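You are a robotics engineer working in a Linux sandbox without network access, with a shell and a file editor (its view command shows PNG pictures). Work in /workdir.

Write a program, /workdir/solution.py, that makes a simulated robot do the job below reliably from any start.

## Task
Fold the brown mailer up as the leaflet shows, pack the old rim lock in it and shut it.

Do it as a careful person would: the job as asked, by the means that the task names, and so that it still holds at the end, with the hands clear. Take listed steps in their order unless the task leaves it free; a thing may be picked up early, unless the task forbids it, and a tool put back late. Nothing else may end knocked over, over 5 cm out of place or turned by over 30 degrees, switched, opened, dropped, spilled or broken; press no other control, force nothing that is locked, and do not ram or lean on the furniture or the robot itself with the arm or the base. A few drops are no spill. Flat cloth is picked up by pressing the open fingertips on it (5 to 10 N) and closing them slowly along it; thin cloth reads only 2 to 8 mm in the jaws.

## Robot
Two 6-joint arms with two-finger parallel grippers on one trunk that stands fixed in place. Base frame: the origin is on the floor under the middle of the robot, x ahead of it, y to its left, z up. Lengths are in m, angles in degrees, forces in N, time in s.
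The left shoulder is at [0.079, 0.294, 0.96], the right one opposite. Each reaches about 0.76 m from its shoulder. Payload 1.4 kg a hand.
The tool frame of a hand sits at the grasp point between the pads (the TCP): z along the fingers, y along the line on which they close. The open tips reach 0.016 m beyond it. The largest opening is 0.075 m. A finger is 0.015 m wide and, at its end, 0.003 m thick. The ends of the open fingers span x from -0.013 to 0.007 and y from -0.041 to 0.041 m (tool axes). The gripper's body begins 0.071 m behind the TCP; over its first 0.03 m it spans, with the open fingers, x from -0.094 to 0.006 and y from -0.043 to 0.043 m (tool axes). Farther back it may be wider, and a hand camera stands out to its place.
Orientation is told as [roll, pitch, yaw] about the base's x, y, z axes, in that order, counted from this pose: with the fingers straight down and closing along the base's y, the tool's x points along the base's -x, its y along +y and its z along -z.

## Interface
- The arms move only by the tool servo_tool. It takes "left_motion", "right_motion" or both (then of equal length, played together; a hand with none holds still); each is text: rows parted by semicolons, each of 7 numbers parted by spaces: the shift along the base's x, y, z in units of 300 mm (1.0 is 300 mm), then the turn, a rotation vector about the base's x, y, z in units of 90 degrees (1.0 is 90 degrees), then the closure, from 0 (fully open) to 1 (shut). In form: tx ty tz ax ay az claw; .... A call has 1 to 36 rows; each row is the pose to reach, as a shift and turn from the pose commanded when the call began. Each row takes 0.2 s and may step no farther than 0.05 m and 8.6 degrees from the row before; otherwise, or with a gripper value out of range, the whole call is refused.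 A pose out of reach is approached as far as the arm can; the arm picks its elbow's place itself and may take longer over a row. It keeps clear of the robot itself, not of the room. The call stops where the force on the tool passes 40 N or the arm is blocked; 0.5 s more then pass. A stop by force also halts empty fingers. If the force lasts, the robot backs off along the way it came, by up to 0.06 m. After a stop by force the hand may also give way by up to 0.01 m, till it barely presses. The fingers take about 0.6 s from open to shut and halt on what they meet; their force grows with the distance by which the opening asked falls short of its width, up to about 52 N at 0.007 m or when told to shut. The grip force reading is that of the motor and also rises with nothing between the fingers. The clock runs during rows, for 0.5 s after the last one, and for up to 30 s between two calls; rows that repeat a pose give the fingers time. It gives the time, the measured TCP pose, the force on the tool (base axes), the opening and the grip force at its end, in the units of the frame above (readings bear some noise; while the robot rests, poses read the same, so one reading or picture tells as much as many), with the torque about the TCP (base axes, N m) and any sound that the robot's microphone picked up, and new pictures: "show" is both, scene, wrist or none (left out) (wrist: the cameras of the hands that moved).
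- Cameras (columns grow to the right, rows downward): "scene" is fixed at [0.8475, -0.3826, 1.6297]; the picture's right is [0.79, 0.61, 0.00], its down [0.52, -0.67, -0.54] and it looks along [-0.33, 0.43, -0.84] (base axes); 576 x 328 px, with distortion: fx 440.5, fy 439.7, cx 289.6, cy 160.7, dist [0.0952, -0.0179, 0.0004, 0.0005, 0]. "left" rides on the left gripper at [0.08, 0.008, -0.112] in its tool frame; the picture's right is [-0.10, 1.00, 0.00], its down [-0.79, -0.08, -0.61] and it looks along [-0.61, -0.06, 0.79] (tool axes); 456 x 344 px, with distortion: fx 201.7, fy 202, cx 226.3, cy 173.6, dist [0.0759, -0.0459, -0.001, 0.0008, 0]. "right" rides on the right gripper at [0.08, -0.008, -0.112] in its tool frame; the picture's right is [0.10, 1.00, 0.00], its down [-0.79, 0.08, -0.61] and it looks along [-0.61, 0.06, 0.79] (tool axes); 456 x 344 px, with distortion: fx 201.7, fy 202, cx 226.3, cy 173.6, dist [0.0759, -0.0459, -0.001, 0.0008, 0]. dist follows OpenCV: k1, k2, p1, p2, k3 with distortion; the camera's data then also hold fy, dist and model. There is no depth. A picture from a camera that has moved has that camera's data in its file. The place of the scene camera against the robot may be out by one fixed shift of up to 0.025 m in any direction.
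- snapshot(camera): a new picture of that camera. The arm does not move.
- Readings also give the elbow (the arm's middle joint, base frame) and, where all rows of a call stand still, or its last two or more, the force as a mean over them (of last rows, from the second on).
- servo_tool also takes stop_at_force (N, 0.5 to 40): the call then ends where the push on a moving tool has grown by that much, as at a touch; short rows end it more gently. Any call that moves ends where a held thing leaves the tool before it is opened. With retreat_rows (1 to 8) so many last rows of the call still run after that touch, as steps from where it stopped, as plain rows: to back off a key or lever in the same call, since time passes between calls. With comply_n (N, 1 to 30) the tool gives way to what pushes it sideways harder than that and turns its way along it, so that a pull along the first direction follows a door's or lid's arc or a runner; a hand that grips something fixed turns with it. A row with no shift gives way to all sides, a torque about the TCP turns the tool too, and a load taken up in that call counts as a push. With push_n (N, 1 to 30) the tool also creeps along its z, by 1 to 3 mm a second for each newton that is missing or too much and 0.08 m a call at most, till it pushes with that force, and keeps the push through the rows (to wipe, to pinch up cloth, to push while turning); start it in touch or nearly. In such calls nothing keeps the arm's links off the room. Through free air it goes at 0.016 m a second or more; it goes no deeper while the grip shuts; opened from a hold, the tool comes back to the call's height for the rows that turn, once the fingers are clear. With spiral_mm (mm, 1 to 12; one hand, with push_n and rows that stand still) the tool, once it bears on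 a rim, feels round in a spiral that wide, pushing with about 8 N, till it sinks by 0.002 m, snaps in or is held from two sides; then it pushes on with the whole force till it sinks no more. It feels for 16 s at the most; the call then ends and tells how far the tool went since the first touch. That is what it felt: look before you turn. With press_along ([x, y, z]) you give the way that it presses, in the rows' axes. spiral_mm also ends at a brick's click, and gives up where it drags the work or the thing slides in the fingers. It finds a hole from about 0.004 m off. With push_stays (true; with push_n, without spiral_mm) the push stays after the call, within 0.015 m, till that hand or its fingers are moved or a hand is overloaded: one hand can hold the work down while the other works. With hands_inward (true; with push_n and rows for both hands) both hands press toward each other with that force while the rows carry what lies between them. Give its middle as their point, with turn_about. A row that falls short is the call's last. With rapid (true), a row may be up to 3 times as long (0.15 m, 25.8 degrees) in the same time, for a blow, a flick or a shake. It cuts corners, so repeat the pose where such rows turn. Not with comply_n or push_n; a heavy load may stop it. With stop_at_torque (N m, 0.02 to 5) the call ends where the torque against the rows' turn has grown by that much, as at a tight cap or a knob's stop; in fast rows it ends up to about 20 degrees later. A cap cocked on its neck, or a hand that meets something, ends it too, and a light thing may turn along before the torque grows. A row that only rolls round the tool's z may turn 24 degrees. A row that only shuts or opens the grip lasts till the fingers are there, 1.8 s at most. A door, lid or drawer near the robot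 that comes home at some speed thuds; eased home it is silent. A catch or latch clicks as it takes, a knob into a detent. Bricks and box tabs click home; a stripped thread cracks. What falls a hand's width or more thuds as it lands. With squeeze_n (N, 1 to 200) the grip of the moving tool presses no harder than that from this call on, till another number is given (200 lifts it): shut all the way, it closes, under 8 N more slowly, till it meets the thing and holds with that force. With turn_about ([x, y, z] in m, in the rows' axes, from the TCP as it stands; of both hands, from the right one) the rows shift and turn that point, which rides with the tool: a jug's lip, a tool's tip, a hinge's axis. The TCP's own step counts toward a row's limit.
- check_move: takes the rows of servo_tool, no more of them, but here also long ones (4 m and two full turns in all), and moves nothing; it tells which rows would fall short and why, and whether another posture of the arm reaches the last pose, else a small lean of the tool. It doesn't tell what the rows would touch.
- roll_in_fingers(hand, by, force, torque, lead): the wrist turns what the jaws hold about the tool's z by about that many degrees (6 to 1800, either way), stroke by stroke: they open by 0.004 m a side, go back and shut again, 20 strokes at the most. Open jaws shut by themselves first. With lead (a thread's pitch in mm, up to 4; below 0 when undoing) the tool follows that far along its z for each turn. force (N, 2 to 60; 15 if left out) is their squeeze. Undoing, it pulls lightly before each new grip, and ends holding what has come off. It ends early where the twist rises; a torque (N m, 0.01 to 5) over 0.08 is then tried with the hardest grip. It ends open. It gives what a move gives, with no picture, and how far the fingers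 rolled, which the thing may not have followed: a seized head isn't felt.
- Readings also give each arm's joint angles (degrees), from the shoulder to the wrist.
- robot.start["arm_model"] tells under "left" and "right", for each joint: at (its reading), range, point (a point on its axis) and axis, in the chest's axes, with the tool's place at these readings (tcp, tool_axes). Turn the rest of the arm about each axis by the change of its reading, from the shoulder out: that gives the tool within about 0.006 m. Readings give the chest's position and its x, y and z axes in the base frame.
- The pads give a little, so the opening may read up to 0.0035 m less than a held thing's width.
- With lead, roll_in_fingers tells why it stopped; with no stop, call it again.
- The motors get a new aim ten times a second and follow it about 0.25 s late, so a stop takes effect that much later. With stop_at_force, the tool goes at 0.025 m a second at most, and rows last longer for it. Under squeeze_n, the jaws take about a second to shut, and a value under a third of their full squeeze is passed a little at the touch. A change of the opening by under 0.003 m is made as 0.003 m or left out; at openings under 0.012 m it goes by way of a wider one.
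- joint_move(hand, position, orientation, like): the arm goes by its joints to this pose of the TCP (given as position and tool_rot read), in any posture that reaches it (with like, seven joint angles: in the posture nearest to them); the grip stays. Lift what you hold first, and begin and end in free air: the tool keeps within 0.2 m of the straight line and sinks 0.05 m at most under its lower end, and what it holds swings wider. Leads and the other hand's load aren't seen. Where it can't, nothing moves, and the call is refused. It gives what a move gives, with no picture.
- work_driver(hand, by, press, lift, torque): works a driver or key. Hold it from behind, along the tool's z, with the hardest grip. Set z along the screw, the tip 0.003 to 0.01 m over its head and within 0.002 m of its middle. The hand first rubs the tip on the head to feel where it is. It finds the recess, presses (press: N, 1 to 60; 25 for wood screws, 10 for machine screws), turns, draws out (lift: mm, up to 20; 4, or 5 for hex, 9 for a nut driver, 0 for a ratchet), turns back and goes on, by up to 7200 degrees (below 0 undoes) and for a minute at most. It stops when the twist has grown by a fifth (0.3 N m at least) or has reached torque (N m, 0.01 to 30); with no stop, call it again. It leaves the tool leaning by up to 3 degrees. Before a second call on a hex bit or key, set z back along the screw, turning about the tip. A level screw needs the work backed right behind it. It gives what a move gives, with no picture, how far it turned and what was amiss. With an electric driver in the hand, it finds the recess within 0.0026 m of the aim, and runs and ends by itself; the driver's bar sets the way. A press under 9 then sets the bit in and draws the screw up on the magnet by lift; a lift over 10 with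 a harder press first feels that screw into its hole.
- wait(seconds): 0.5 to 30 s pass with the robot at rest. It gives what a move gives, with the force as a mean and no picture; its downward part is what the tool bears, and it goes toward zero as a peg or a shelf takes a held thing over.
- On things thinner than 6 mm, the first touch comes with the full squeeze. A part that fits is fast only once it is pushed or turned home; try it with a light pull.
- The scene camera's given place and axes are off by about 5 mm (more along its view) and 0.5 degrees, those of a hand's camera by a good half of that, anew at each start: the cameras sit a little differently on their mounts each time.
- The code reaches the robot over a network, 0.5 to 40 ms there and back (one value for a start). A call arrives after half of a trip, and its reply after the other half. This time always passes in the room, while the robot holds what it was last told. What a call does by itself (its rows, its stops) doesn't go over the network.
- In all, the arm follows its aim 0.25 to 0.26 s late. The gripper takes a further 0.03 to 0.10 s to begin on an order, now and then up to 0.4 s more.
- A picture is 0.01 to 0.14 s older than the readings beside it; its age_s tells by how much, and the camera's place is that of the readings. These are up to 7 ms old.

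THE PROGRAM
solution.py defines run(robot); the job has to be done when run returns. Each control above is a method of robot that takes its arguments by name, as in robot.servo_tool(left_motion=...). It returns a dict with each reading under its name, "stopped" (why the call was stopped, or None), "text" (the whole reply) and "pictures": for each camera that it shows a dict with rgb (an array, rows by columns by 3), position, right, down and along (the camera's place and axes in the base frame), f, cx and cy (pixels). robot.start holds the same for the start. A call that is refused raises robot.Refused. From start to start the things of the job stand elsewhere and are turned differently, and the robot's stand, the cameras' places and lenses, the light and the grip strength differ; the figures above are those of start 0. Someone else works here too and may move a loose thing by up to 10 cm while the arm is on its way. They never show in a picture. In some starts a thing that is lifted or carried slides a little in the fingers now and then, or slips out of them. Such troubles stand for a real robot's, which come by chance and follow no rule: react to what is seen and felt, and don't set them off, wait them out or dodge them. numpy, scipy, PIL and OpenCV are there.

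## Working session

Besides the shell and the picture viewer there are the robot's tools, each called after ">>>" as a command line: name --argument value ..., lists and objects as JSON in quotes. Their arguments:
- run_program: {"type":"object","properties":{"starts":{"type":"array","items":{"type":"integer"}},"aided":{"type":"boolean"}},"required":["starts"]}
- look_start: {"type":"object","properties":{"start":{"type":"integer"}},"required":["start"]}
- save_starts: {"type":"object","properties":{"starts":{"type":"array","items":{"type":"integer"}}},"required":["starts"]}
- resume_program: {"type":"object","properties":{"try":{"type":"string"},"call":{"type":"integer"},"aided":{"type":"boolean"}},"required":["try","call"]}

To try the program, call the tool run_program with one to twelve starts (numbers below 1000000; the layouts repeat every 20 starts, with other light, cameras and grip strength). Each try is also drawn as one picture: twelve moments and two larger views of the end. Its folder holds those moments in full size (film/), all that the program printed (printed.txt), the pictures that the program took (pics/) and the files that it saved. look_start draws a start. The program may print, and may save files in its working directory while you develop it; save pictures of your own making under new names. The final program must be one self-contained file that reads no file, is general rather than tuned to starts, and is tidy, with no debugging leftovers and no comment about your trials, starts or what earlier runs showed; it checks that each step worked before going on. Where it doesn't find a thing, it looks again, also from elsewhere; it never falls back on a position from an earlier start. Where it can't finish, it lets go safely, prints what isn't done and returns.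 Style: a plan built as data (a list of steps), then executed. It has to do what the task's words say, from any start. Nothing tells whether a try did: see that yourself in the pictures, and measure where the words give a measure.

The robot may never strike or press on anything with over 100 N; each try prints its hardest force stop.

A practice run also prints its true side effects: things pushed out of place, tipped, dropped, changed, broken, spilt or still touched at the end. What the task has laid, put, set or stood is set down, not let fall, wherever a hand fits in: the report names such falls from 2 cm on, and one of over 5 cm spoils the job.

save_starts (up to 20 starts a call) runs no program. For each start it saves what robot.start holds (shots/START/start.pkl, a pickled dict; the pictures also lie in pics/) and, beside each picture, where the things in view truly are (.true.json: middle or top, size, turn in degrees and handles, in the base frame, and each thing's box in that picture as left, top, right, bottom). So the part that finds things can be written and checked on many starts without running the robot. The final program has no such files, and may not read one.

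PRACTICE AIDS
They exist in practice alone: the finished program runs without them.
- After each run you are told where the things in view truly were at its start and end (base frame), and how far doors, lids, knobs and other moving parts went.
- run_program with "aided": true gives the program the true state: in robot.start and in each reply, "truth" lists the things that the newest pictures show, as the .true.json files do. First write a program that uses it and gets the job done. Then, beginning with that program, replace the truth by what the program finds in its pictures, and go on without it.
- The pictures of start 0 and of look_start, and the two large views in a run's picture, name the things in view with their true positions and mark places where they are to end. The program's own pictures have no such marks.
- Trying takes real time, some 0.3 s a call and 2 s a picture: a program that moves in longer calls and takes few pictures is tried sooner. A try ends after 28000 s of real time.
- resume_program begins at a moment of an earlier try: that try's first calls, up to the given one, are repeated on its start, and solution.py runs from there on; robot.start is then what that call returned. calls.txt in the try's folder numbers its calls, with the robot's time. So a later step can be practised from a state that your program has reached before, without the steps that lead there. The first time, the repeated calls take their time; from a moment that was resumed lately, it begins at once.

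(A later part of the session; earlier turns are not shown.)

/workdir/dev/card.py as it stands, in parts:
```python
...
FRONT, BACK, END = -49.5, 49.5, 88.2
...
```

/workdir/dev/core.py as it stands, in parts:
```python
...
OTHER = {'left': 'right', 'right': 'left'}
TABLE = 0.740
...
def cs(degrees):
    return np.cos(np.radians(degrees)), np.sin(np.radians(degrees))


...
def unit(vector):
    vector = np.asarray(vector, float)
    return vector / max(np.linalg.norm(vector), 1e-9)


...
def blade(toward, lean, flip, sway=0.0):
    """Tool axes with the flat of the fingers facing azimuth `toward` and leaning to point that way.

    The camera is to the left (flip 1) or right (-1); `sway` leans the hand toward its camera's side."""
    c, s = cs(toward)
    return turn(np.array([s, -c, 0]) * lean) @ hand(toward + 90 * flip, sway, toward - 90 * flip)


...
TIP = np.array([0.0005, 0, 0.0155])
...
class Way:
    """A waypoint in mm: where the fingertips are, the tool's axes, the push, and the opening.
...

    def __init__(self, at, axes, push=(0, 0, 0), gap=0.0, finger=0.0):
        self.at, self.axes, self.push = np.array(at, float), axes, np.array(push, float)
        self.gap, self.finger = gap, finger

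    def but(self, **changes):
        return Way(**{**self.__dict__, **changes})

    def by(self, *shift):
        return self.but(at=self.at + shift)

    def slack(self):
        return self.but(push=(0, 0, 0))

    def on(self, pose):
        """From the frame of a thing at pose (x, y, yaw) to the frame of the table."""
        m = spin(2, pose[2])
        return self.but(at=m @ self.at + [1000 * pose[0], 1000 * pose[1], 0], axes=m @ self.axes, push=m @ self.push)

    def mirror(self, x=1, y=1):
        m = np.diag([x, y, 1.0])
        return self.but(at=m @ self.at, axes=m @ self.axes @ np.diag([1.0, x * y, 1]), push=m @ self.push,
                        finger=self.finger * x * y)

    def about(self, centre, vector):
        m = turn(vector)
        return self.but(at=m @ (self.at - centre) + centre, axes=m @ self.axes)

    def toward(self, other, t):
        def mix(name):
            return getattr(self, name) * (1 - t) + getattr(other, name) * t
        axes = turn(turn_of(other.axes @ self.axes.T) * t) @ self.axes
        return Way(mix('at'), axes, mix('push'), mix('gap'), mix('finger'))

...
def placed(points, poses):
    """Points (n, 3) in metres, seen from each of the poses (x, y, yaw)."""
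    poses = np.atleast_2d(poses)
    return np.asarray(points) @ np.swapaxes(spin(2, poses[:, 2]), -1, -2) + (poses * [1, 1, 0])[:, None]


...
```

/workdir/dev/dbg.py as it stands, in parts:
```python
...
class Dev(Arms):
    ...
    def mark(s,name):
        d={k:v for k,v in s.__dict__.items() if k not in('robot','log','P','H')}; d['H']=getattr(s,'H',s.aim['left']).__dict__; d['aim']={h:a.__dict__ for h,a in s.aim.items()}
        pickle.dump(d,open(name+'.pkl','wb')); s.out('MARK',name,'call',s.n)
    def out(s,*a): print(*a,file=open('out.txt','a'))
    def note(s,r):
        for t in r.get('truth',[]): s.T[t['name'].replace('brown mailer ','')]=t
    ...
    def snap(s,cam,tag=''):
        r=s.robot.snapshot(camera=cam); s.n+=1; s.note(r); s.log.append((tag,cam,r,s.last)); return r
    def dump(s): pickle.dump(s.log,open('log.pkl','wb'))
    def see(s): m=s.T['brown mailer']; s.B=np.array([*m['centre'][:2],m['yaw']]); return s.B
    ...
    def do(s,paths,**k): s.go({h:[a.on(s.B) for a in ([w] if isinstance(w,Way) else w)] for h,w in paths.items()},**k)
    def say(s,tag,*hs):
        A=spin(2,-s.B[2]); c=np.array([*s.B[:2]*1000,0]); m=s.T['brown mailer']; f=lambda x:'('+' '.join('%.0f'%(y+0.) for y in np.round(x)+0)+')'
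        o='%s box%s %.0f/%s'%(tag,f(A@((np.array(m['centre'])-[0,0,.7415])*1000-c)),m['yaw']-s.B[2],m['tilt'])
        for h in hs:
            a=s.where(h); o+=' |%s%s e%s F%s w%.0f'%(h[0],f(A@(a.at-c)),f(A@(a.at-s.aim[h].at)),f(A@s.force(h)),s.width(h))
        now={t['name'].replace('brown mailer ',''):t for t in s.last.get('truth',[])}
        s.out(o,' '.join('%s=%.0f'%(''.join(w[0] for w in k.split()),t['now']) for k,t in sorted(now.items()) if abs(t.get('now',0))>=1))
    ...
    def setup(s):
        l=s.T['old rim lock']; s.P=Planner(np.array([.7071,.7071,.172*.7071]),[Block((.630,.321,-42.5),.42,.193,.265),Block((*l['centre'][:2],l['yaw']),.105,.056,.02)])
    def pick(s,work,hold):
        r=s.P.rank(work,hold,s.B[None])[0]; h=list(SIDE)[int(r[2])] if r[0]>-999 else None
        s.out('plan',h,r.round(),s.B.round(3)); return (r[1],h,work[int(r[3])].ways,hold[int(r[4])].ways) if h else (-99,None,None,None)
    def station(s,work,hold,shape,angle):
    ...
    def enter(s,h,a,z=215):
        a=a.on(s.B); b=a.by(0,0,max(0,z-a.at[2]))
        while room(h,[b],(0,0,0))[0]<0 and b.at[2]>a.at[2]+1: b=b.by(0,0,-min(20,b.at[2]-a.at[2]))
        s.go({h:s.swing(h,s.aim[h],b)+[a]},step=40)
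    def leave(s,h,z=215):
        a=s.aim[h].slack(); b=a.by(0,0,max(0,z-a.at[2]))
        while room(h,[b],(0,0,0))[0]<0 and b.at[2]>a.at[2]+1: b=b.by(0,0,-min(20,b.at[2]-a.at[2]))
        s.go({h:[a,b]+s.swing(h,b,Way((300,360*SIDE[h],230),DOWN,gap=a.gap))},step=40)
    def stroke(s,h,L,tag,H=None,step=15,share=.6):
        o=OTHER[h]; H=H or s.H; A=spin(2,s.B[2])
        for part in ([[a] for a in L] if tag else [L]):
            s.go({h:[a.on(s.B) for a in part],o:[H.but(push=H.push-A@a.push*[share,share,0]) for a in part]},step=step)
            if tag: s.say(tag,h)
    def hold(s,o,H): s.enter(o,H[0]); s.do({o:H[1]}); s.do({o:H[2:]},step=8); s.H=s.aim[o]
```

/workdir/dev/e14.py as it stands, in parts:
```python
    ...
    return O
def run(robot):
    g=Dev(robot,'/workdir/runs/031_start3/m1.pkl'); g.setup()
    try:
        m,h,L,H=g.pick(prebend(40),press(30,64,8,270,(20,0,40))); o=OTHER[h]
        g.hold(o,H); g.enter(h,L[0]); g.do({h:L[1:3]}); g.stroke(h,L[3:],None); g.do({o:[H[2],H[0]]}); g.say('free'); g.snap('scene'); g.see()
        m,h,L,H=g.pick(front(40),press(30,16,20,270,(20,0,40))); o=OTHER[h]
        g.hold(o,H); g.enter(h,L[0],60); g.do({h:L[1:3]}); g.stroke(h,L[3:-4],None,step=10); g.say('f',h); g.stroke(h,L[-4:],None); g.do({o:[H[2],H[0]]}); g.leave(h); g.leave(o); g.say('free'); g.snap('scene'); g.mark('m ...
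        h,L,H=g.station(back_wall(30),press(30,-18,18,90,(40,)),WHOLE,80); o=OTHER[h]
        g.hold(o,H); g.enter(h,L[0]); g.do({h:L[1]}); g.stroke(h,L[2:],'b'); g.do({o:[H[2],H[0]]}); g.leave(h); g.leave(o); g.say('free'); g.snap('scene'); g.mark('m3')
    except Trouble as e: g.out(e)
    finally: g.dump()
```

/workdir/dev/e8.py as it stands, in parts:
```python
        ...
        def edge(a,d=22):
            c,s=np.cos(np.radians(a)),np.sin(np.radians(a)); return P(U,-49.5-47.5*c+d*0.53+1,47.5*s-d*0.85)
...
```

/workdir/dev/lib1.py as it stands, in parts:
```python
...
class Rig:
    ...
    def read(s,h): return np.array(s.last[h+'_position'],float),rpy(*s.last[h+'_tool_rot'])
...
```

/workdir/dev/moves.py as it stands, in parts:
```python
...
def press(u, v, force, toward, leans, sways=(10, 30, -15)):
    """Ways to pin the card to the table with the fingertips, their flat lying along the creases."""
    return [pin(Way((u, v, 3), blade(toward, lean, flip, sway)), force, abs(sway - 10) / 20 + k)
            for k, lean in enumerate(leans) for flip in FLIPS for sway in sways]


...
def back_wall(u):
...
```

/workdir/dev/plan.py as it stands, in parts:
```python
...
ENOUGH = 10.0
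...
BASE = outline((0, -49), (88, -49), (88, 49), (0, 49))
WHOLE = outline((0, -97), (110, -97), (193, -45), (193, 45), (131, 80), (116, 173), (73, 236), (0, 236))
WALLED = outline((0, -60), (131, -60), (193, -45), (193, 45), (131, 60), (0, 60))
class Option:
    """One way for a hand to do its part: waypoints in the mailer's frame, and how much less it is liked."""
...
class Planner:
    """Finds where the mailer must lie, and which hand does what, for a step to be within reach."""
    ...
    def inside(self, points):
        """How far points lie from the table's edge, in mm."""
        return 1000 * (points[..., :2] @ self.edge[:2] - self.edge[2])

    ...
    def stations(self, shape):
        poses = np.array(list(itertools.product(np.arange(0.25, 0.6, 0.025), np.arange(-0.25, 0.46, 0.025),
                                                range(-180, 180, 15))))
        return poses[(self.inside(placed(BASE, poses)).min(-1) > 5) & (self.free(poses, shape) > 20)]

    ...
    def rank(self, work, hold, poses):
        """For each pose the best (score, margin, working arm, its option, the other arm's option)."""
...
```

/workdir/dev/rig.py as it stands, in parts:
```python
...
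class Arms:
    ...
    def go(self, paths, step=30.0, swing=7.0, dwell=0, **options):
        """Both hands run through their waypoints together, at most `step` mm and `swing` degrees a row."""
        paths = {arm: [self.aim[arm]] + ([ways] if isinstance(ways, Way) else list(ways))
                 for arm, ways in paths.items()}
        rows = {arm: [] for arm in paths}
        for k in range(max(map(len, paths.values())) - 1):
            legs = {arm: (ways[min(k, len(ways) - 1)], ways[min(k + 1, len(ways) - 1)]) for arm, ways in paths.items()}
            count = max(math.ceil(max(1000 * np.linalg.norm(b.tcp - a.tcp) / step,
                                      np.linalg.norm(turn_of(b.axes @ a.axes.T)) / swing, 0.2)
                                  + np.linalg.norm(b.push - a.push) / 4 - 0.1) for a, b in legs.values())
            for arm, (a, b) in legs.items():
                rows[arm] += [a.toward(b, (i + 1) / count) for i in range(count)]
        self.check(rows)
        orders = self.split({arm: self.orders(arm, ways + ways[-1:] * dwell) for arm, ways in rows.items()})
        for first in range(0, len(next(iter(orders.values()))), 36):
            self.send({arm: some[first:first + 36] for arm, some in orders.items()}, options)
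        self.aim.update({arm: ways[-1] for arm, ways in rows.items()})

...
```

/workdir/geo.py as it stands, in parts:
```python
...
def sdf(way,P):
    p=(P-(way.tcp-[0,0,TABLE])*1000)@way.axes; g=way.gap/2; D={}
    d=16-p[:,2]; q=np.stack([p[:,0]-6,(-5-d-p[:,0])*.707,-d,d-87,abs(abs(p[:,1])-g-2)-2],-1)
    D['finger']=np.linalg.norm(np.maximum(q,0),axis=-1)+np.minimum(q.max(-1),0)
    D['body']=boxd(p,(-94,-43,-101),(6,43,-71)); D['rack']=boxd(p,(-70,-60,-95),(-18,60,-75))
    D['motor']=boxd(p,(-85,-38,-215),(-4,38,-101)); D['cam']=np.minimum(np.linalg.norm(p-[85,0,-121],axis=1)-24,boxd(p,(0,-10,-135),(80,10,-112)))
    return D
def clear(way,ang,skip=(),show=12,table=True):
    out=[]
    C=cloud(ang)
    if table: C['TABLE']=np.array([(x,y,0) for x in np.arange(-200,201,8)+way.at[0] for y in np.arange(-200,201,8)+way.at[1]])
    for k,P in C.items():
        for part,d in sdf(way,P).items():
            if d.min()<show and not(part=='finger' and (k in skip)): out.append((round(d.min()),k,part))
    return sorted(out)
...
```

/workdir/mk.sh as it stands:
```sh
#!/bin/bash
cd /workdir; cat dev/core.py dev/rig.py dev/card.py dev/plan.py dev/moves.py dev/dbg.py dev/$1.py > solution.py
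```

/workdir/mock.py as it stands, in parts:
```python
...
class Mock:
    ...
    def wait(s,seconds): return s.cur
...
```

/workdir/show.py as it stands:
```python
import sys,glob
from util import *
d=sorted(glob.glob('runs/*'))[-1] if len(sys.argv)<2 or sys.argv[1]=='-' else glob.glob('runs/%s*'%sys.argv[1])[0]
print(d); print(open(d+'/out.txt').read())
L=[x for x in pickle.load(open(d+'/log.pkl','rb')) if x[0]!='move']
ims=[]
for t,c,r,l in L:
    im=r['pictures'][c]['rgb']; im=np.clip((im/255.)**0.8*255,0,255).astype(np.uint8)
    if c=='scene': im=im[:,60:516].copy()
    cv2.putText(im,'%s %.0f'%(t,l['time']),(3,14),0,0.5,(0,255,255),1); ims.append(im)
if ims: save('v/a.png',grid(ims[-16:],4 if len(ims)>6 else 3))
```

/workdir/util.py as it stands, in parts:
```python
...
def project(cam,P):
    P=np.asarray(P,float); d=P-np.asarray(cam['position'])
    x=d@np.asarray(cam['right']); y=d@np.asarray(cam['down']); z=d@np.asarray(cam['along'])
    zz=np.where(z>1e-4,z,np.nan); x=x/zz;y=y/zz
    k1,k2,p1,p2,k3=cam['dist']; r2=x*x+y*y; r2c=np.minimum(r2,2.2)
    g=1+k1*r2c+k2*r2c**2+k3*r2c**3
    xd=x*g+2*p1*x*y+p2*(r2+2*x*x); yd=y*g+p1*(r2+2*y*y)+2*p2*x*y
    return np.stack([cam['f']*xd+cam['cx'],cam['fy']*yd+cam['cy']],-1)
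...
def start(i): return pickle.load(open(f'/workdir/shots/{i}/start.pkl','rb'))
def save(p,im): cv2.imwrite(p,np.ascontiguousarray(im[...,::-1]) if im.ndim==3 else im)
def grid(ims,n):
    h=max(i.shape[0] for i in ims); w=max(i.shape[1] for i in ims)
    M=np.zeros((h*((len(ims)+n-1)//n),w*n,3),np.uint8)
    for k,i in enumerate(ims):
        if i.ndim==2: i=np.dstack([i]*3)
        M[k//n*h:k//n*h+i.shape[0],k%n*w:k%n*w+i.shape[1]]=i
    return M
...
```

```bash
cd /workdir; python3 show.py
```

```text
runs/036_start3
plan right [23. 25.  1.  5.  3.] [  0.347  -0.077 -43.   ]
free box(-1 5 1) 1/1 bw=13 fw=1 rfe=1 row=1
plan right [23. 25.  1.  5.  3.] [  0.35   -0.073 -42.   ]
f box(-1 3 -1) 1/0 |r(41 -27 18) e(1 -12 10) F(-4 9 -15) w0 bw=13 fw=143 lfe=-17 rfe=-14
free box(-1 4 11) 1/13 fw=74 lfe=-4 rfe=-1
MARK m2 call 29
plan left [-13.  -9.   0.   7.   2.] [  0.352  -0.069 -41.   ]
plan poses 1128 229
plan carry right 24 20 [ 0.4  -0.05 15.  ]
carried box(1 1 5) -1/6 |r(58 -50 17) e(-2 2 0) F(0 -1 1) w2 bw=13 fw=74 lfe=-4 rfe=-1
plan left [23. 25.  0.  6.  0.] [ 0.401 -0.048 14.   ]
b box(0 -2 -1) 0/0 |l(30 233 33) e(0 21 -6) F(0 -6 -2) w0 bw=12 fw=55 lfe=-4 rfe=-1
b box(0 -2 -1) 0/0 |l(30 219 75) e(0 26 -5) F(0 -8 -3) w0 bw=22 fw=55 lfe=-4 l=5 rfe=-1
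b box(0 -2 -1) 0/0 |l(30 186 119) e(0 23 2) F(0 -8 -4) w0 bw=32 fw=55 lfe=-4 l=14 rfe=-1 tf=5
b box(0 -2 -1) 0/0 |l(31 126 144) e(1 2 -1) F(-1 -1 2) w0 bw=53 fw=55 lfe=-4 l=14 rfe=-1 tf=5
b box(0 -2 -1) 0/0 |l(30 83 160) e(0 1 -3) F(0 0 2) w0 bw=70 fw=55 lfe=-4 l=13 rfe=-1 tf=3
b box(0 -2 -1) 0/0 |l(32 30 144) e(2 -12 13) F(0 0 -1) w0 bw=91 fw=54 lfe=-4 l=12 rfe=-1 tf=2
b box(0 -2 -1) 0/0 |l(31 24 82) e(1 -5 4) F(0 -1 0) w0 bw=107 fw=54 lfe=-4 l=8 rfe=-1 tf=1
b box(0 -2 -1) 0/0 |l(35 12 55) e(5 -18 13) F(0 -1 -1) w0 bw=127 fw=54 lfe=-4 l=5 rfe=-1 tf=1
b box(0 -2 -1) 0/0 |l(35 9 49) e(5 -15 16) F(0 -2 -5) w0 bw=134 fw=54 lfe=-4 l=-3 rfe=-1
b box(0 -2 -1) 0/0 |l(34 7 38) e(4 -11 20) F(1 -7 -18) w0 bw=143 fw=53 lfe=-4 l=-15 rbe=-18 rfe=-1 tf=-3
b box(0 -2 -1) 0/0 |l(26 48 44) e(-4 7 -6) F(0 0 1) w0 bw=100 fw=53 lbe=-6 lfe=-4 l=-2 rbe=-6 rfe=-1 tf=-1
b box(0 -2 -1) 0/0 |l(30 60 74) e(0 0 -1) F(0 0 1) w0 bw=89 fw=53 lfe=-4 l=-1 rbe=-6 rfe=-1 tf=-1
b box(0 -2 -1) 0/0 |l(30 114 109) e(0 -1 -1) F(0 0 0) w0 bw=73 fw=53 lfe=-4 l=-1 rbe=-6 rfe=-1 tf=-1
b box(0 -2 -1) 0/0 |l(29 135 210) e(-1 0 0) F(0 0 0) w0 bw=73 fw=53 lbe=-6 lfe=-4 l=-1 rbe=-6 rfe=-1 tf=-1
free box(0 -2 -1) 0/0 bw=73 fw=58 lbe=-6 lfe=-4 l=-1 rfe=-1 tf=-1
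MARK m3 call 59
```

```bash
cd /workdir; ls runs/036_start3/film; tail -22 runs/036_start3/calls.txt | cut -c1-110 | head -12; python3 - <<'E'
import glob,cv2,numpy as np
from util import *
F=sorted(glob.glob('runs/036_start3/film/*'))
ims=[cv2.resize(cv2.imread(f)[40:330,100:440,::-1],None,fx=1.3,fy=1.3) for f in F[5:11]]
save('v/a.png',grid(ims,3))
E
```

```text
00_18s.png
01_33s.png
02_41s.png
03_46s.png
04_59s.png
05_67s.png
06_77s.png
07_89s.png
08_99s.png
09_105s.png
10_120s.png
11_120s.png
38 87.0 s servo_tool
39 89.0 s servo_tool
40 91.7 s servo_tool
41 92.9 s servo_tool
42 94.2 s servo_tool
43 95.4 s servo_tool
44 96.8 s servo_tool
45 98.1 s servo_tool
46 99.3 s servo_tool
47 100.6 s servo_tool
48 102.0 s servo_tool
49 103.2 s servo_tool
```

View /workdir/v/a.png

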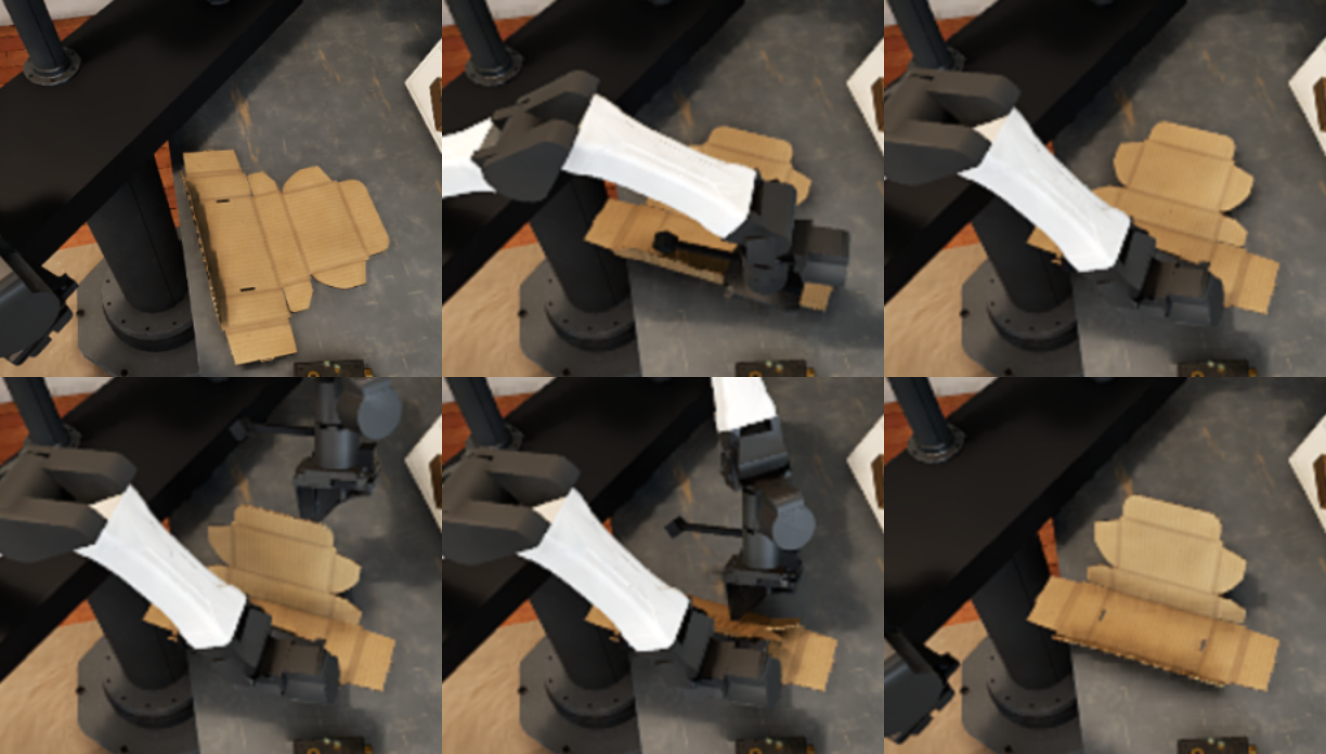

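```bash
cd /workdir; python3 - <<'E'
from util import *
from scipy.spatial.transform import Rotation as R
ims=[]
for i in (3,):
  s=start(i); cam=s['pictures']['left']; im=cam['rgb']; A=R.from_euler('xyz',s['left_tool_rot'],degrees=True).as_matrix()@np.diag([-1,1,-1.]); p=np.array(s['left_position'])
  im=np.clip((im/255.)**0.5*255,0,255).astype(np.uint8); k=3; im=cv2.resize(im,None,fx=k,fy=k,interpolation=cv2.INTER_CUBIC)
  for y in (37.5,43,50,57,-37.5,-43,-50,-57):
    for z in (16,0,-20,-40,-60):
      q=project(cam,p+A@np.array([6,y,z])/1000); cv2.circle(im,tuple(((q+.5)*k).astype(int).tolist()),2,(255,0,0) if z else (0,255,0),-1)
  ims.append(im[450:])
save('v/a.png',grid(ims,1))
E
```

```text
(no output)
```

View /workdir/v/a.png

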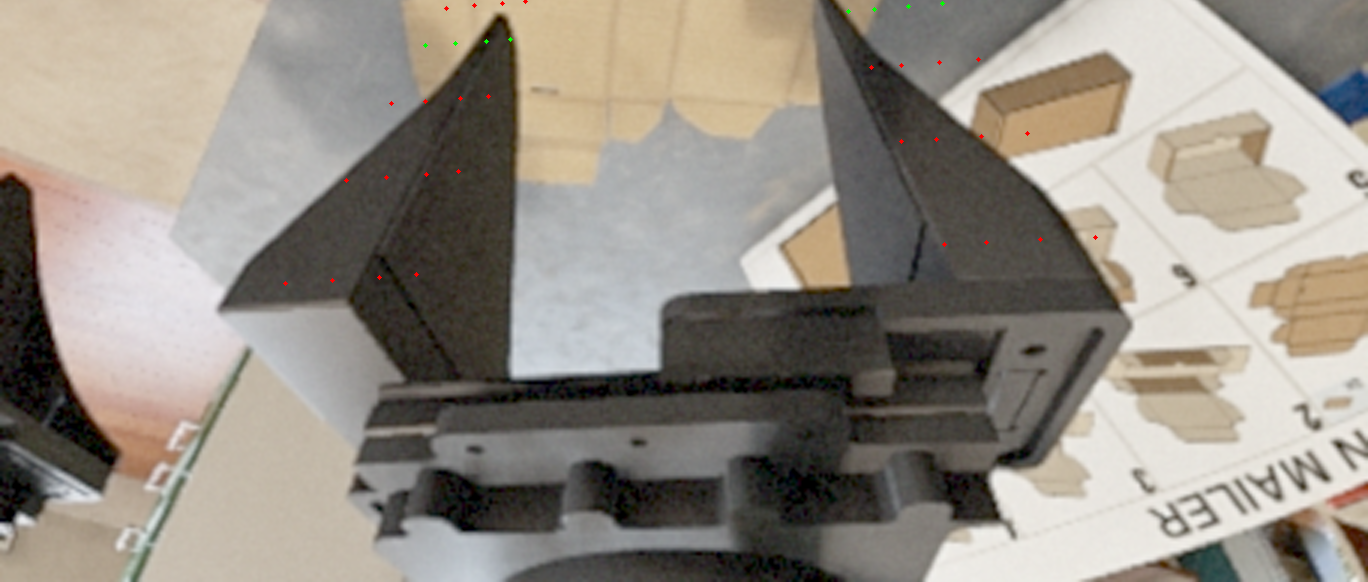

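```bash
cd /workdir; sed -i 's/abs(abs(p\[:,1\])-g-2)-2\]/np.maximum(g-abs(p[:,1]),(abs(p[:,1])-g-2.5-.27*np.minimum(d,80))*.965)]/' geo.py; grep -c "965" geo.py
python3 - <<'E'
s=open('/workdir/dev/e14.py').read()
a=s.index('def run(')
open('/workdir/dev/moves.py','a').write('\n\n'+s[:a])
open('/workdir/dev/e15.py','w').write('''def run(robot):
    g=Dev(robot,'/workdir/runs/036_start3/m2.pkl'); g.setup()
    try:
        h,L,H=g.station(back_wall(30),press(30,-18,18,90,(35,)),WHOLE,75); o=OTHER[h]
        g.hold(o,H); g.enter(h,L[0]); g.do({h:L[1]}); g.stroke(h,L[2:-4],None)
        for t in (0.5,4,10,30):
            g.wait(t); g.say('b%d'%t,h); g.stroke(h,L[-4:-1],None); g.say('rest'); g.wait(5); g.say('rest')
            if t<30: g.stroke(h,L[-3:-5:-1]+L[-6:-4],None)
        g.stroke(h,L[-1:],None); g.do({o:[H[2],H[0]]}); g.leave(h); g.leave(o); g.say('free'); g.wait(30); g.say('free'); g.mark('m3')
    except Trouble as e: g.out(e)
    finally: g.dump()
''')
open('/workdir/dev/dbg.py','a').write('''    def wait(s,t): s.last=s.robot.wait(seconds=t); s.n+=1; s.note(s.last)
''')
E
./mk.sh e15; python3 mock.py 3 runs/036_start3/m2.pkl
```

```text
1
plan left [-13.  -9.   0.   7.   2.] [  0.352  -0.069 -41.   ]
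plan poses 1128 243
plan carry right 24 20 [ 0.4  -0.05 15.  ]
plan left [23. 25.  0.  6.  0.] [ 0.4  -0.05 15.  ]
 t=129
```

>>> resume_program --try "036_start3" --call 29 --aided true

```text
start 3: the program ran to its end; ended at 233 s after 33 calls; force stops 0; side effects: none; picture: runs/037_start3/film.png
truly, at the start (base frame, m): brown mailer middle [0.392, -0.008, 0.741], turned -16.0 degrees; old rim lock middle [0.588, -0.172, 0.75], turned 35.0 degrees; brown mailer inside top [0.393, -0.004, 0.743], turned -16.0 degrees; brown mailer front wall middle [0.373, -0.078, 0.741], turned to 0.0 degrees (shut 90.0, open 0.0); brown mailer left back ear middle [0.31, 0.09, 0.741], turned to 0.0 degrees (shut 90.0, open 0.0); brown mailer left inner wall middle [0.232, 0.037, 0.741], turned to 0.0 degrees (shut 90.0, open 0.0); brown mailer left wall top middle [0.258, 0.03, 0.741], turned to -0.0 degrees (shut 90.0, open 0.0); brown mailer left outer wall middle [0.284, 0.023, 0.741], turned to -0.0 degrees (shut 90.0, open 0.0); brown mailer left front ear middle [0.271, -0.048, 0.741], turned to -0.0 degrees (shut 90.0, open 0.0); brown mailer right front ear middle [0.475, -0.106, 0.741], turned to -0.0 degrees (shut 90.0, open 0.0); brown mailer left lid wing middle [0.341, 0.159, 0.741], turned to 0.0 degrees (shut 90.0, open 0.0); brown mailer back wall middle [0.412, 0.063, 0.741], turned to -0.0 degrees (shut 90.0, open 0.0); brown mailer lid middle [0.432, 0.132, 0.741], turned to -0.0 degrees (shut 90.0, open 0.0); brown mailer right outer wall middle [0.501, -0.038, 0.741], turned to -0.0 degrees (shut 90.0, open 0.0); brown mailer right wall top middle [0.527, -0.045, 0.741], turned to 0.0 degrees (shut 90.0, open 0.0); brown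 mailer tuck flap middle [0.45, 0.198, 0.741], turned to -0.0 degrees (shut 90.0, open 0.0)
truly, at the end (base frame, m): brown mailer middle [0.4, -0.05, 0.741], turned 15.0 degrees; old rim lock middle [0.588, -0.172, 0.75], turned 35.0 degrees; brown mailer inside top [0.399, -0.047, 0.743], turned 15.0 degrees; brown mailer left front ear middle [0.313, -0.138, 0.76], turned to -4.4 degrees (shut 90.0, open 0.0); brown mailer tuck flap middle [0.38, 0.027, 0.901], turned to -0.6 degrees (shut 90.0, open 0.0); brown mailer front wall middle [0.415, -0.11, 0.762], turned to 59.1 degrees (shut 90.0, open 0.0); brown mailer left inner wall middle [0.238, -0.092, 0.742], turned to -0.0 degrees (shut 90.0, open 0.0); mailer leaflet middle [0.633, 0.319, 0.873], turned -43.0 degrees; brown mailer left wall top middle [0.264, -0.086, 0.742], turned to -0.0 degrees (shut 90.0, open 0.0); brown mailer left outer wall middle [0.291, -0.079, 0.742], turned to 0.1 degrees (shut 90.0, open 0.0); brown mailer left lid wing middle [0.293, -0.014, 0.837], turned to 0.0 degrees (shut 90.0, open 0.0); brown mailer lid middle [0.384, 0.009, 0.836], turned to -16.1 degrees (shut 90.0, open 0.0); brown mailer right lid wing middle [0.475, 0.033, 0.837], turned to 0.0 degrees (shut 90.0, open 0.0); brown mailer left back ear middle [0.285, -0.018, 0.764], turned to -31.5 degrees (shut 90.0, open 0.0); brown mailer right front ear middle [0.518, -0.083, 0.761], turned to -1.0 degrees (shut 90.0, open 0.0); brown mailer back wall middle [0.387, -0.003, 0.766], turned to 90.7 degrees (shut 90.0, open 0.0)
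truly, parts that move: brown mailer front wall turns from 90 (shut) to 0 (open) degrees: 0 at the start, -1.6 to 142.6 on the way, 59.1 at the end; brown mailer left back ear turns from 90 (shut) to 0 (open) degrees: 0 at the start, -57.2 to 0.1 on the way, -31.5 at the end; brown mailer left inner wall turns from 90 (shut) to 0 (open) degrees: 0 at the start, 0 to 0 on the way, -0 at the end; brown mailer left wall top turns from 90 (shut) to 0 (open) degrees: -0 at the start, -0 to -0 on the way, -0 at the end; brown mailer left outer wall turns from 90 (shut) to 0 (open) degrees: -0 at the start, -0 to 1.7 on the way, 0.1 at the end; brown mailer left front ear turns from 90 (shut) to 0 (open) degrees: -0 at the start, -17.2 to -0 on the way, -4.4 at the end; brown mailer right front ear turns from 90 (shut) to 0 (open) degrees: -0 at the start, -14.2 to 1.4 on the way, -1 at the end; brown mailer left lid wing turns from 90 (shut) to 0 (open) degrees: 0 at the start, 0 to 0 on the way, 0 at the end
```

```bash
cd /workdir; python3 show.py | tail -n +6
```

```text
plan left [23. 25.  0.  6.  0.] [ 0.4  -0.05 15.  ]
b0 box(0 0 -1) 0/0 |l(35 14 29) e(5 -4 11) F(0 -7 -17) w0 bw=145 fw=59 lbe=-23 lfe=-4 l=-21 rbe=-23 rfe=-1 tf=-2
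rest box(0 0 -1) 0/0 bw=75 fw=59 lfe=-4 l=-5 rbe=-8 rfe=-1 tf=-1
rest box(0 0 -1) 0/0 bw=75 fw=59 lfe=-4 l=-5 rbe=-8 rfe=-1 tf=-1
b4 box(0 0 -1) 0/0 |l(28 14 27) e(-2 -4 9) F(1 -6 -16) w0 bw=147 fw=59 lbe=-30 lfe=-4 l=-25 rbe=-30 rfe=-1
rest box(0 0 -1) 0/0 bw=85 fw=59 lfe=-4 l=-9 rbe=-13 rfe=-1
rest box(0 0 -1) 0/0 bw=85 fw=59 lfe=-4 l=-9 rbe=-13 rfe=-1
b10 box(0 -1 -1) 0/0 |l(29 12 24) e(-1 -6 6) F(1 -5 -14) w0 bw=152 fw=59 lbe=-49 lfe=-4 l=-32 rbe=-49 rfe=-1
rest box(0 -1 -1) 0/0 bw=89 fw=59 lfe=-4 l=-14 rbe=-26 rfe=-1
rest box(0 0 -1) 0/0 bw=89 fw=59 lfe=-4 l=-14 rbe=-26 rfe=-1
b30 box(0 -1 -1) 0/0 |l(28 11 23) e(-2 -7 5) F(1 -4 -13) w0 bw=154 fw=59 lbe=-57 lfe=-4 l=-35 rbe=-57 rfe=-1
rest box(0 -1 -1) 0/0 bw=91 fw=59 lfe=-4 l=-16 rbe=-32 rfe=-1
rest box(0 -1 -1) 0/0 bw=91 fw=59 lfe=-4 l=-16 rbe=-32 rfe=-1
free box(0 0 -1) 0/0 bw=91 fw=59 lbe=-32 lfe=-4 l=-16 rfe=-1
free box(0 0 -1) 0/0 bw=91 fw=59 lbe=-32 lfe=-4 l=-16 rfe=-1
MARK m3 call 62
```

```bash
cd /workdir; python3 - <<'E'
s=open('dev/core.py').read()
s=s.replace("gap=0.0, finger=0.0):","gap=0.0, finger=0.0, stay=0.0):").replace("self.gap, self.finger = gap, finger","self.gap, self.finger, self.stay = gap, finger, stay")
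s=s.replace("return Way(**{**self.__dict__, **changes})","return Way(**{**self.__dict__, **changes})")
s=s.replace("return self.but(push=(0, 0, 0))","return self.but(push=(0, 0, 0), stay=0)")
open('dev/core.py','w').write(s)
s=open('dev/rig.py').read()
s=s.replace("rows[arm] += [a.toward(b, (i + 1) / count) for i in range(count)]","rows[arm] += [a.toward(b, (i + 1) / count) for i in range(count)] + [a.toward(b, 1)] * pause")
s=s.replace("            for arm, (a, b) in legs.items():\n","            pause = round(5 * max(ways[k + 1].stay for ways in paths.values() if k + 1 < len(ways)))\n            for arm, (a, b) in legs.items():\n")
open('dev/rig.py','w').write(s)
E
cat > dev/moves.py <<'E'


FLIPS = (1, -1)
SET = 6.0


def lifted(way, by=70):
    return way.slack().by(0, 0, by)


def lift_edge(u, hinge, radius, angles, axes, moment=190):
    """The flat of the fingers carries the free edge of a panel up, as it turns about a crease along u."""
    ways = []
    for angle in angles:
        c, s = cs(angle)
        force = moment / radius
        ways.append(Way((u, hinge - radius * c + 10, radius * s - 18), axes, (0, force * s, force * c)))
    return ways


def push_round(u, hinge, stages, axes, moment=190, height=1.5):
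    """The fingertips push a panel round a crease along u, at each angle and radius of the stages."""
    ways = []
    for angle, radius in stages:
        c, s = cs(angle)
        force = moment / radius
        ways.append(Way((u, hinge - radius * c - 4 * s, height + radius * s - 4 * c), axes, (0, force * s, force * c)))
    return ways


def eased(ways):
    """Back along these waypoints, just clear of the card as it springs after the fingers."""
    return [way.slack().by(*unit(way.push) * -8) for way in ways[::-1]]


def pin(way, force, cost):
    return Option([lifted(way, 90), lifted(way, 12), way, way.but(push=(0, 0, -force))], cost)


def press(u, v, force, toward, leans, sways=(10, 30, -15)):
    """Ways to pin the card to the table with the fingertips, their flat lying along the creases."""
    return [pin(Way((u, v, 3), blade(toward, lean, flip, sway)), force, abs(sway - 10) / 20 + k)
            for k, lean in enumerate(leans) for flip in FLIPS for sway in sways]


def pinch(places, angle, force=0, sways=(10, 30, -10, -30)):
    """Ways to take the front wall, standing at `angle`, between the fingers, and to hold it upright with a force."""
    c, s = cs(angle)
    options = []
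    for u, flip, sway in itertools.product(places, FLIPS, sways):
        way = Way((u, FRONT - 16 * c, 1.5 + 16 * s), blade(90, 90 - angle, flip, sway), gap=36)
        ways = [way.by(0, -70 * c, 70 * s), way, way.but(gap=0)]
        if force:
            ways.append(ways[-1].about((0, FRONT, 1.5), (angle - 90, 0, 0)).but(push=(0, 0, -force)))
        options.append(Option(ways, abs(sway - 10) / 10))
    return options


def from_below(u):
    """The ways in under the front wall, where it overhangs the table's edge."""
    for flip, sway in itertools.product(FLIPS, (10, 25, -10, -25, 35, -35, 45)):
        axes = blade(90, 45, flip, sway)
        yield [Way((u, -118, 60), axes), Way((u, -114, -18), axes), Way((u, -90, -20), axes)], axes, abs(sway - 10) / 20


def break_back_crease(u):
    options = []
    for ways, axes, cost in from_below(u):
        up = lift_edge(u, BACK, 146.5, (10, 20, 31, 42), axes)
        options.append(Option(ways + up + eased(up[:3]) + [Way((u, -118, 15), axes), ways[0]], cost))
    return options


def raise_front_wall(u):
    options = []
    for ways, axes, cost in from_below(u):
        over = push_round(u, FRONT, ((60, 35), (80, 35), (100, 35), (115, 35)), axes)
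        ways += lift_edge(u, FRONT, 47.5, (10, 25, 40), axes) + over[:-1] + [over[-1].but(stay=2)] + eased(over[:-1])
        options.append(Option(ways + [Way((u, -95, 35), axes), Way((u, -100, 70), axes)], cost))
    return options


def set_front_wall(u):
    options = []
    for lean, flip, sway in itertools.product((45, 30), FLIPS, (10, 30, -15, -30)):
        axes = blade(90, lean, flip, sway)
        over = push_round(u, FRONT, ((55, 33), (80, 35), (100, 35), (120, 35), (145, 36)), axes)
        ways = [Way((u, -105, 70), axes), Way((u, -98, 22), axes)] + over[:-1] + [over[-1].but(stay=SET)]
        options.append(Option(ways + eased(over[1:-1]) + ways[:1], (45 - lean) / 10 + abs(sway - 10) / 20))
    return options


def back_wall(u):
    options = []
    for lean, flip, sway in itertools.product((45, 30), FLIPS, (10, 30, -15)):
        axes = blade(90, lean, flip, sway)
        over = push_round(u, FRONT, ((80, 165), (95, 130), (108, 80), (120, 45), (135, 40), (146, 40)), axes)
        ways = [Way((u, -265, 110), axes), Way((u, -260, 15), axes)] + lift_edge(u, FRONT, 185, (14, 30, 47, 62), axes)
        ways += over[:-1] + [over[-1].but(push=(0, 4, -8), stay=SET)] + eased(over[3:5])
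        ways += [Way((u, -70, 60), axes), Way((u, -115, 110), axes), Way((u, -135, 210), axes)]
        options.append(Option(ways, (45 - lean) / 10 + abs(sway - 10) / 20).mirror(y=-1))
    return options


def ear(side, end):
    """The shut fingers sweep an ear round its upright crease, far past square, so that it stays in."""
    options = []
    shapes = [(180, 45, 1, 20), (180, 45, 1, 5), (200, 45, 1, 20), (160, 45, 1, 15), (180, 45, -1, 20)]
    if end == FRONT:
        shapes += [(180, 25, 1, 20), (135, 40, 1, 20), (135, 40, -1, 20), (180, 25, -1, 20)]
    for k, shape in enumerate(shapes):
        axes, arc = blade(*shape), []
        for angle in (-55, -25, 5, 35, 65, 95, 120, 138):
            c, s = cs(angle)
            arc.append(Way((85 + 32 * c, FRONT + 32 * s, 16), axes, (-1.5 * s, 1.5 * c, 0) if angle > -30 else (0, 0, 0)))
        start, out = Way((112, -88, 16), axes), Way((112, -14, 16), axes)
        ways = [start.by(60, 0, 70), start] + arc[:-1] + [arc[-1].but(stay=SET)] + eased(arc[-3:-1]) + [out, out.by(60, 0, 70)]
        options.append(Option(ways, k / 2).mirror(side, 1 if end == FRONT else -1))
    return options


def side_wall(side):
    """The fingers raise a side flap, roll its inner wall over, and squeeze the two walls together."""
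    options = []
    for lean, (flip, sway) in itertools.product((45, 30), ((-1, 30), (-1, 20), (-1, 40))):
        def axes(now):
            return blade(90, now, -flip, sway)
        ways = [Way((0, -225, 80), axes(lean)), Way((0, -215, 7), axes(lean)), Way((0, -188, 7), axes(lean))]
        ways += lift_edge(0, -END, 102, (20, 35, 50, 65), axes(lean), 110)
        ways += push_round(0, -END, ((80, 86), (92, 86)), axes(30), 110)
        for way, gap in zip(push_round(0, -END, ((120, 38), (150, 38), (180, 38)), axes(20), 110, 49.7), (0, 30, 52)):
            ways.append(way.but(gap=gap, finger=flip))
        last = ways[-1]
        ways += [last.but(at=(0, -54, 36), axes=axes(10), push=(0, -1, -3)),
                 last.but(at=(0, -60, 20), axes=axes(0), push=(0, 0, 0))]
        shut = Way((0, -85, 17), axes(0), stay=2)
        ways += [shut, shut.but(gap=30, stay=0.6), shut.but(gap=30, stay=0).by(0, 0, 70)]
        options.append(Option([way.on((0, 0, 90)) for way in ways], (45 - lean) / 10 + abs(sway - 30) / 10).mirror(side))
    return options
E
python3 - <<'E'
exec(open('/workdir/geo.py').read())
W={'front':90,'back':83,'lid':-5}
E={s+' '+e+' ear':80 for s in('left','right') for e in('front','back')}
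def along(tag,ways,st,skip,show=4):
    P=[a.toward(b,t) for a,b in zip(ways,ways[1:]) for t in(0,.5)]; m={}
    for k,w in enumerate(P):
        for d,n,p in clear(w,st,skip=skip,show=show):
            if n not in skip and d<m.get((n,p),(99,))[0]: m[n,p]=(d,k/2)
    print(tag,' '.join('%s/%s:%d@%g'%(*k,*v) for k,v in sorted(m.items(),key=lambda x:x[1])[:6]))
for k,o in enumerate(ear(1,FRONT)): along('fe%d'%k,o.ways,W,('right front ear',))
for k,o in enumerate(ear(1,BACK)): along('be%d'%k,o.ways,{**W,'right front ear':80},('right back ear',))
for k,o in enumerate(side_wall(1)): along('sw%d'%k,o.ways,{**W,**E},('right outer','right top','right inner'))
o=side_wall(1)[0]
for w in o.ways[9:15]: print(w.at.round(),((w.tcp-[0,0,TABLE])*1000+w.axes@TIP*1000).round(),w.axes[:,0].round(1))
E
```

```text
fe0 front/finger:1@9
fe1 right wing/body:0@10
fe2 
fe3 front/finger:-4@9
fe4 front/finger:-2@9
fe5 front/finger:1@9
fe6 front/finger:-6@8
fe7 front/finger:-6@9
fe8 right wing/cam:-10@8.5 front/finger:-2@9
be0 right wing/body:-4@9 right wing/finger:0@9
be1 right front ear/finger:-2@8
be2 right front ear/finger:-3@10
be3 right wing/body:-14@9 right wing/finger:-7@9 right wing/motor:-6@9 back/finger:0@9 lid/body:3@9 lid/finger:3@9
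be4 right wing/finger:-8@9 right wing/body:-6@9 back/finger:3@9
sw0 right front ear/finger:-3@14 right back ear/finger:0@14.5
sw1 right front ear/finger:-1@14 right back ear/finger:0@14
sw2 right front ear/finger:-5@14 right back ear/finger:2@14.5
sw3 right front ear/finger:-3@14 right back ear/finger:0@14.5
sw4 right front ear/finger:-1@14 right back ear/finger:0@14
sw5 right front ear/finger:-5@14 right back ear/finger:2@14.5
[73. -0. 85.] [73. -0. 85.] [-0.2 -0.9 -0.5]
[57. -0. 72.] [43. -0. 77.] [-0.2 -0.9 -0.5]
[50. -0. 54.] [26. -0. 63.] [-0.2 -0.9 -0.5]
[54. -0. 36.] [28. -0. 41.] [-0.1 -0.9 -0.5]
[60. -0. 20.] [34. -0. 20.] [-0.  -0.9 -0.5]
[85. -0. 17.] [85. -0. 17.] [-0.  -0.9 -0.5]
```

```bash
cd /workdir; python3 - <<'E'
s=open('dev/moves.py').read()
s=s.replace("for lean, (flip, sway) in itertools.product((45, 30), ((-1, 30), (-1, 20), (-1, 40))):","for lean, sway in itertools.product((45, 30), (30, 20, 40)):").replace("blade(90, now, -flip, sway)","blade(90, now, 1, sway)").replace("finger=flip","finger=1").replace("95, 120, 138)","95, 115, 132)")
open('dev/moves.py','w').write(s)
s=open('dev/dbg.py').read()
a=s.index('    def hold(')
s=s[:a]+'''    def wait(s,t): s.last=s.robot.wait(seconds=t); s.n+=1; s.note(s.last)
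    def hold(s,o,H):
        s.enter(o,H[0]); s.do({o:H[1]},step=20)
        if H[1].gap: s.do({o:H[2]},squeeze_n=40,dwell=2); s.do({o:H[3]},step=8)
        else: s.do({o:H[2:]},step=8)
        s.H=s.aim[o]
    def unhold(s,o,H):
        s.do({o:H[2]})
        if H[1].gap: s.do({o:H[1]},dwell=2,squeeze_n=200)
        s.do({o:H[0]}); s.leave(o)
    def fw(s): return s.T['front wall']['now'] if not s.mock else 75
    def fold(s,name,work,hold,shape=None,verbose=False,here=False,lift=False,z=215):
        s.see(); h,L,H=s.pick(work,hold)[1:] if here else s.station(work,hold,shape,s.fw()); o=OTHER[h]
        s.hold(o,H)
        if lift: s.do({o:H[3].slack().about((0,FRONT,0),(8,0,0)).by(0,0,28)}); s.say('lifted',o)
        s.enter(h,L[0],z); s.do({h:L[1:3] if lift else L[1]},step=20)
        if lift: s.do({o:[H[3].slack().by(0,0,8),H[3]]},step=8); s.say('lowered',o,h)
        L=L[3:] if lift else L[2:]; k=max(i for i,a in enumerate(L) if a.stay>1)+1 if any(a.stay for a in L) else len(L)//2
        share=0 if H[1].gap else .6
        s.stroke(h,L[:k],name if verbose else None,share=share); s.say(name+' held',h,o)
        if verbose: s.snap('scene',name); s.snap(h,name)
        s.stroke(h,L[k:],None,share=share); s.leave(h); s.unhold(o,H); s.say(name+' free'); s.snap('scene',name); s.mark(name)
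'''
open('dev/dbg.py','w').write(s)
E
cat > dev/e16.py <<'E'
def run(robot):
    g=Dev(robot,'/workdir/runs/031_start3/m1.pkl'); g.setup()
    try:
        g.fold('pre',break_back_crease(40),press(30,64,8,270,(20,0,40)),here=True,z=60)
        g.fold('f1',raise_front_wall(40),press(30,16,20,270,(20,0,40)),here=True,z=60)
        g.fold('b',back_wall(30),press(30,-18,18,90,(35,)),WHOLE)
        g.fold('f2',set_front_wall(0),press(0,14,18,90,(0,),(10,30,-15,-30)),WALLED)
        for side,end,n in ((1,FRONT,'e1'),(1,BACK,'e2'),(-1,FRONT,'e3'),(-1,BACK,'e4')):
            g.fold(n,ear(side,end),pinch((-35*side,-60*side),g.fw(),6),WALLED)
        g.fold('s1',side_wall(-1),pinch((35,55),g.fw(),10),WALLED,verbose=True,lift=True)
    except Trouble as e: g.out(e)
    finally: g.dump()
E
./mk.sh e16; python3 mock.py 3 runs/031_start3/m1.pkl
```

```text
plan right [23. 25.  1.  5.  3.] [  0.347  -0.077 -43.   ]
plan right [23. 25.  1.  5.  3.] [  0.347  -0.077 -43.   ]
plan left [-19. -15.   0.   7.   2.] [  0.347  -0.077 -43.   ]
plan poses 1128 224
plan carry right 12 16 [ 0.4  -0.05 30.  ]
plan left [22. 25.  0.  8.  0.] [ 0.4  -0.05 30.  ]
plan right [19. 21.  1.  0.  7.] [ 0.4  -0.05 30.  ]
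plan None [-999. -999. -999. -999. -999.] [ 0.4  -0.05 30.  ]
plan poses 1984 309
plan carry right 25 24 [ 3.75e-01 -5.00e-02  6.00e+01]
plan left [21. 25.  0.  8.  8.] [ 3.75e-01 -5.00e-02  6.00e+01]
plan left [24. 25.  0.  3.  0.] [ 3.75e-01 -5.00e-02  6.00e+01]
plan None [-999. -999. -999. -999. -999.] [ 3.75e-01 -5.00e-02  6.00e+01]
plan poses 1984 287
plan carry right 7 1 [ 3.75e-01 -5.00e-02  1.05e+02]
plan right [23. 25.  1.  4. 12.] [ 3.75e-01 -5.00e-02  1.05e+02]
plan right [24. 25.  1.  1. 12.] [ 3.75e-01 -5.00e-02  1.05e+02]
plan None [-999. -999. -999. -999. -999.] [ 3.75e-01 -5.00e-02  1.05e+02]
plan poses 1984 16
plan None [-999. -999. -999. -999. -999.] [ 3.75e-01 -5.00e-02  1.05e+02]
REACH no station
 t=329
```

```bash
cd /workdir; cat > feas.py <<'E'
exec(open('/workdir/geo.py').read())
TAB={'near':(.7071,.7071,.172*.7071),'diag':(.7071,.7071,.35*.7071),'far':(0,1,.17),'x':(1,0,.33)}
def feas(name,work,hold,shape=WALLED,tabs=('near','diag','far','x')):
    P=Planner(np.array([1,0,-1.]),[]); poses=P.stations(shape); R=P.rank(work,hold,poses); ok=R[:,1]>ENOUGH
    for t in tabs:
        P.edge=np.array(TAB[t]); on=P.inside(placed(BASE,poses)).min(-1)>5; k=ok&on
        print('%-6s%-5s'%(name,t),'max %3.0f'%R[on,1].max(),' '.join('%d:%d'%(y,(k&(poses[:,2]==y)).sum()) for y in range(-180,180,15) if (k&(poses[:,2]==y)).any()))
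    return poses,R
E
python3 - <<'E'
exec(open('/workdir/feas.py').read())
T=('near','far')
feas('b',back_wall(30),press(30,-18,18,90,(35,)),WHOLE,T)
feas('f2',set_front_wall(0),press(0,14,18,90,(0,),(10,30,-15,-30)),tabs=T)
for side in(1,-1):
  for end in(FRONT,BACK): feas('e%d%s'%(side,'FB'[end>0]),ear(side,end),pinch((-35*side,-60*side),80,6),tabs=T)
  feas('s%d'%side,side_wall(side),pinch((-35*side,-55*side),80,10),tabs=T)
E
```

```text
b     near  max  25 -180:189 -165:167 -150:93 -135:3 -45:4 -30:37 -15:101 0:150 15:140 30:99 45:19 120:2 135:41 150:129 165:181
b     far   max  25 -180:47 -165:30 -150:15 -15:5 0:17 15:8 135:4 150:13 165:31
f2    near  max  25 -180:31 -165:78 -150:99 -135:112 -120:85 -105:89 -90:109 -75:122 -60:130 -45:147 -30:141 -15:126 0:60 15:68 30:71 45:66 60:46 75:13 90:25 105:43 120:59 135:59 150:40 165:39
f2    far   max  25 -90:1 -75:12 -60:10 -45:16 -30:18 -15:29 0:25 15:17 30:9 45:3
e1F   near  max  25 -180:7 -165:25 -150:60 -135:78 -120:91 -105:122 -90:163 -75:185 -60:181 -45:127 -30:36 -15:3 45:11 60:56 75:86 90:72 105:33 135:3
e1F   far   max  25 -150:5 -135:16 -120:18 -105:35 -90:31 -75:28 -60:8 -45:2 60:3 75:2
e1B   near  max  25 -180:42 -165:53 -150:63 -135:76 -120:98 -105:158 -90:140 -75:63 -60:18 45:31 60:102 75:84 90:33 135:3 150:9 165:32
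e1B   far   max  25 -180:10 -165:20 -150:24 -135:36 -120:36 -105:57 -90:32
s1    near  max  25 -120:4 -105:71 -90:111 -75:98 -60:66 -45:16
s1    far   max  10 
e-1F  near  max  25 -165:3 -150:27 -135:87 -120:150 -105:159 -90:130 -75:74 -60:44 -45:56 -30:42 -15:25 0:7 15:9 30:26 45:46 60:72 75:110 90:152 105:112 120:41 135:5
e-1F  far   max  25 -105:4 15:6 30:17 45:26 60:34 75:49 90:44 105:17
e-1B  near  max  25 -120:11 -105:62 -90:118 -75:89 -60:34 -45:32 -30:26 -15:24 0:32 15:32 30:15 45:11 60:22 75:27 90:69 105:138 120:145 135:57
e-1B  far   max  25 -90:8 -75:1 45:7 60:12 75:22 90:19 105:29 120:18 135:3
s-1   near  max  25 -135:16 -120:84 -105:139 -90:123 -75:74 -60:4
s-1   far   max  25 -105:4 -90:3
```

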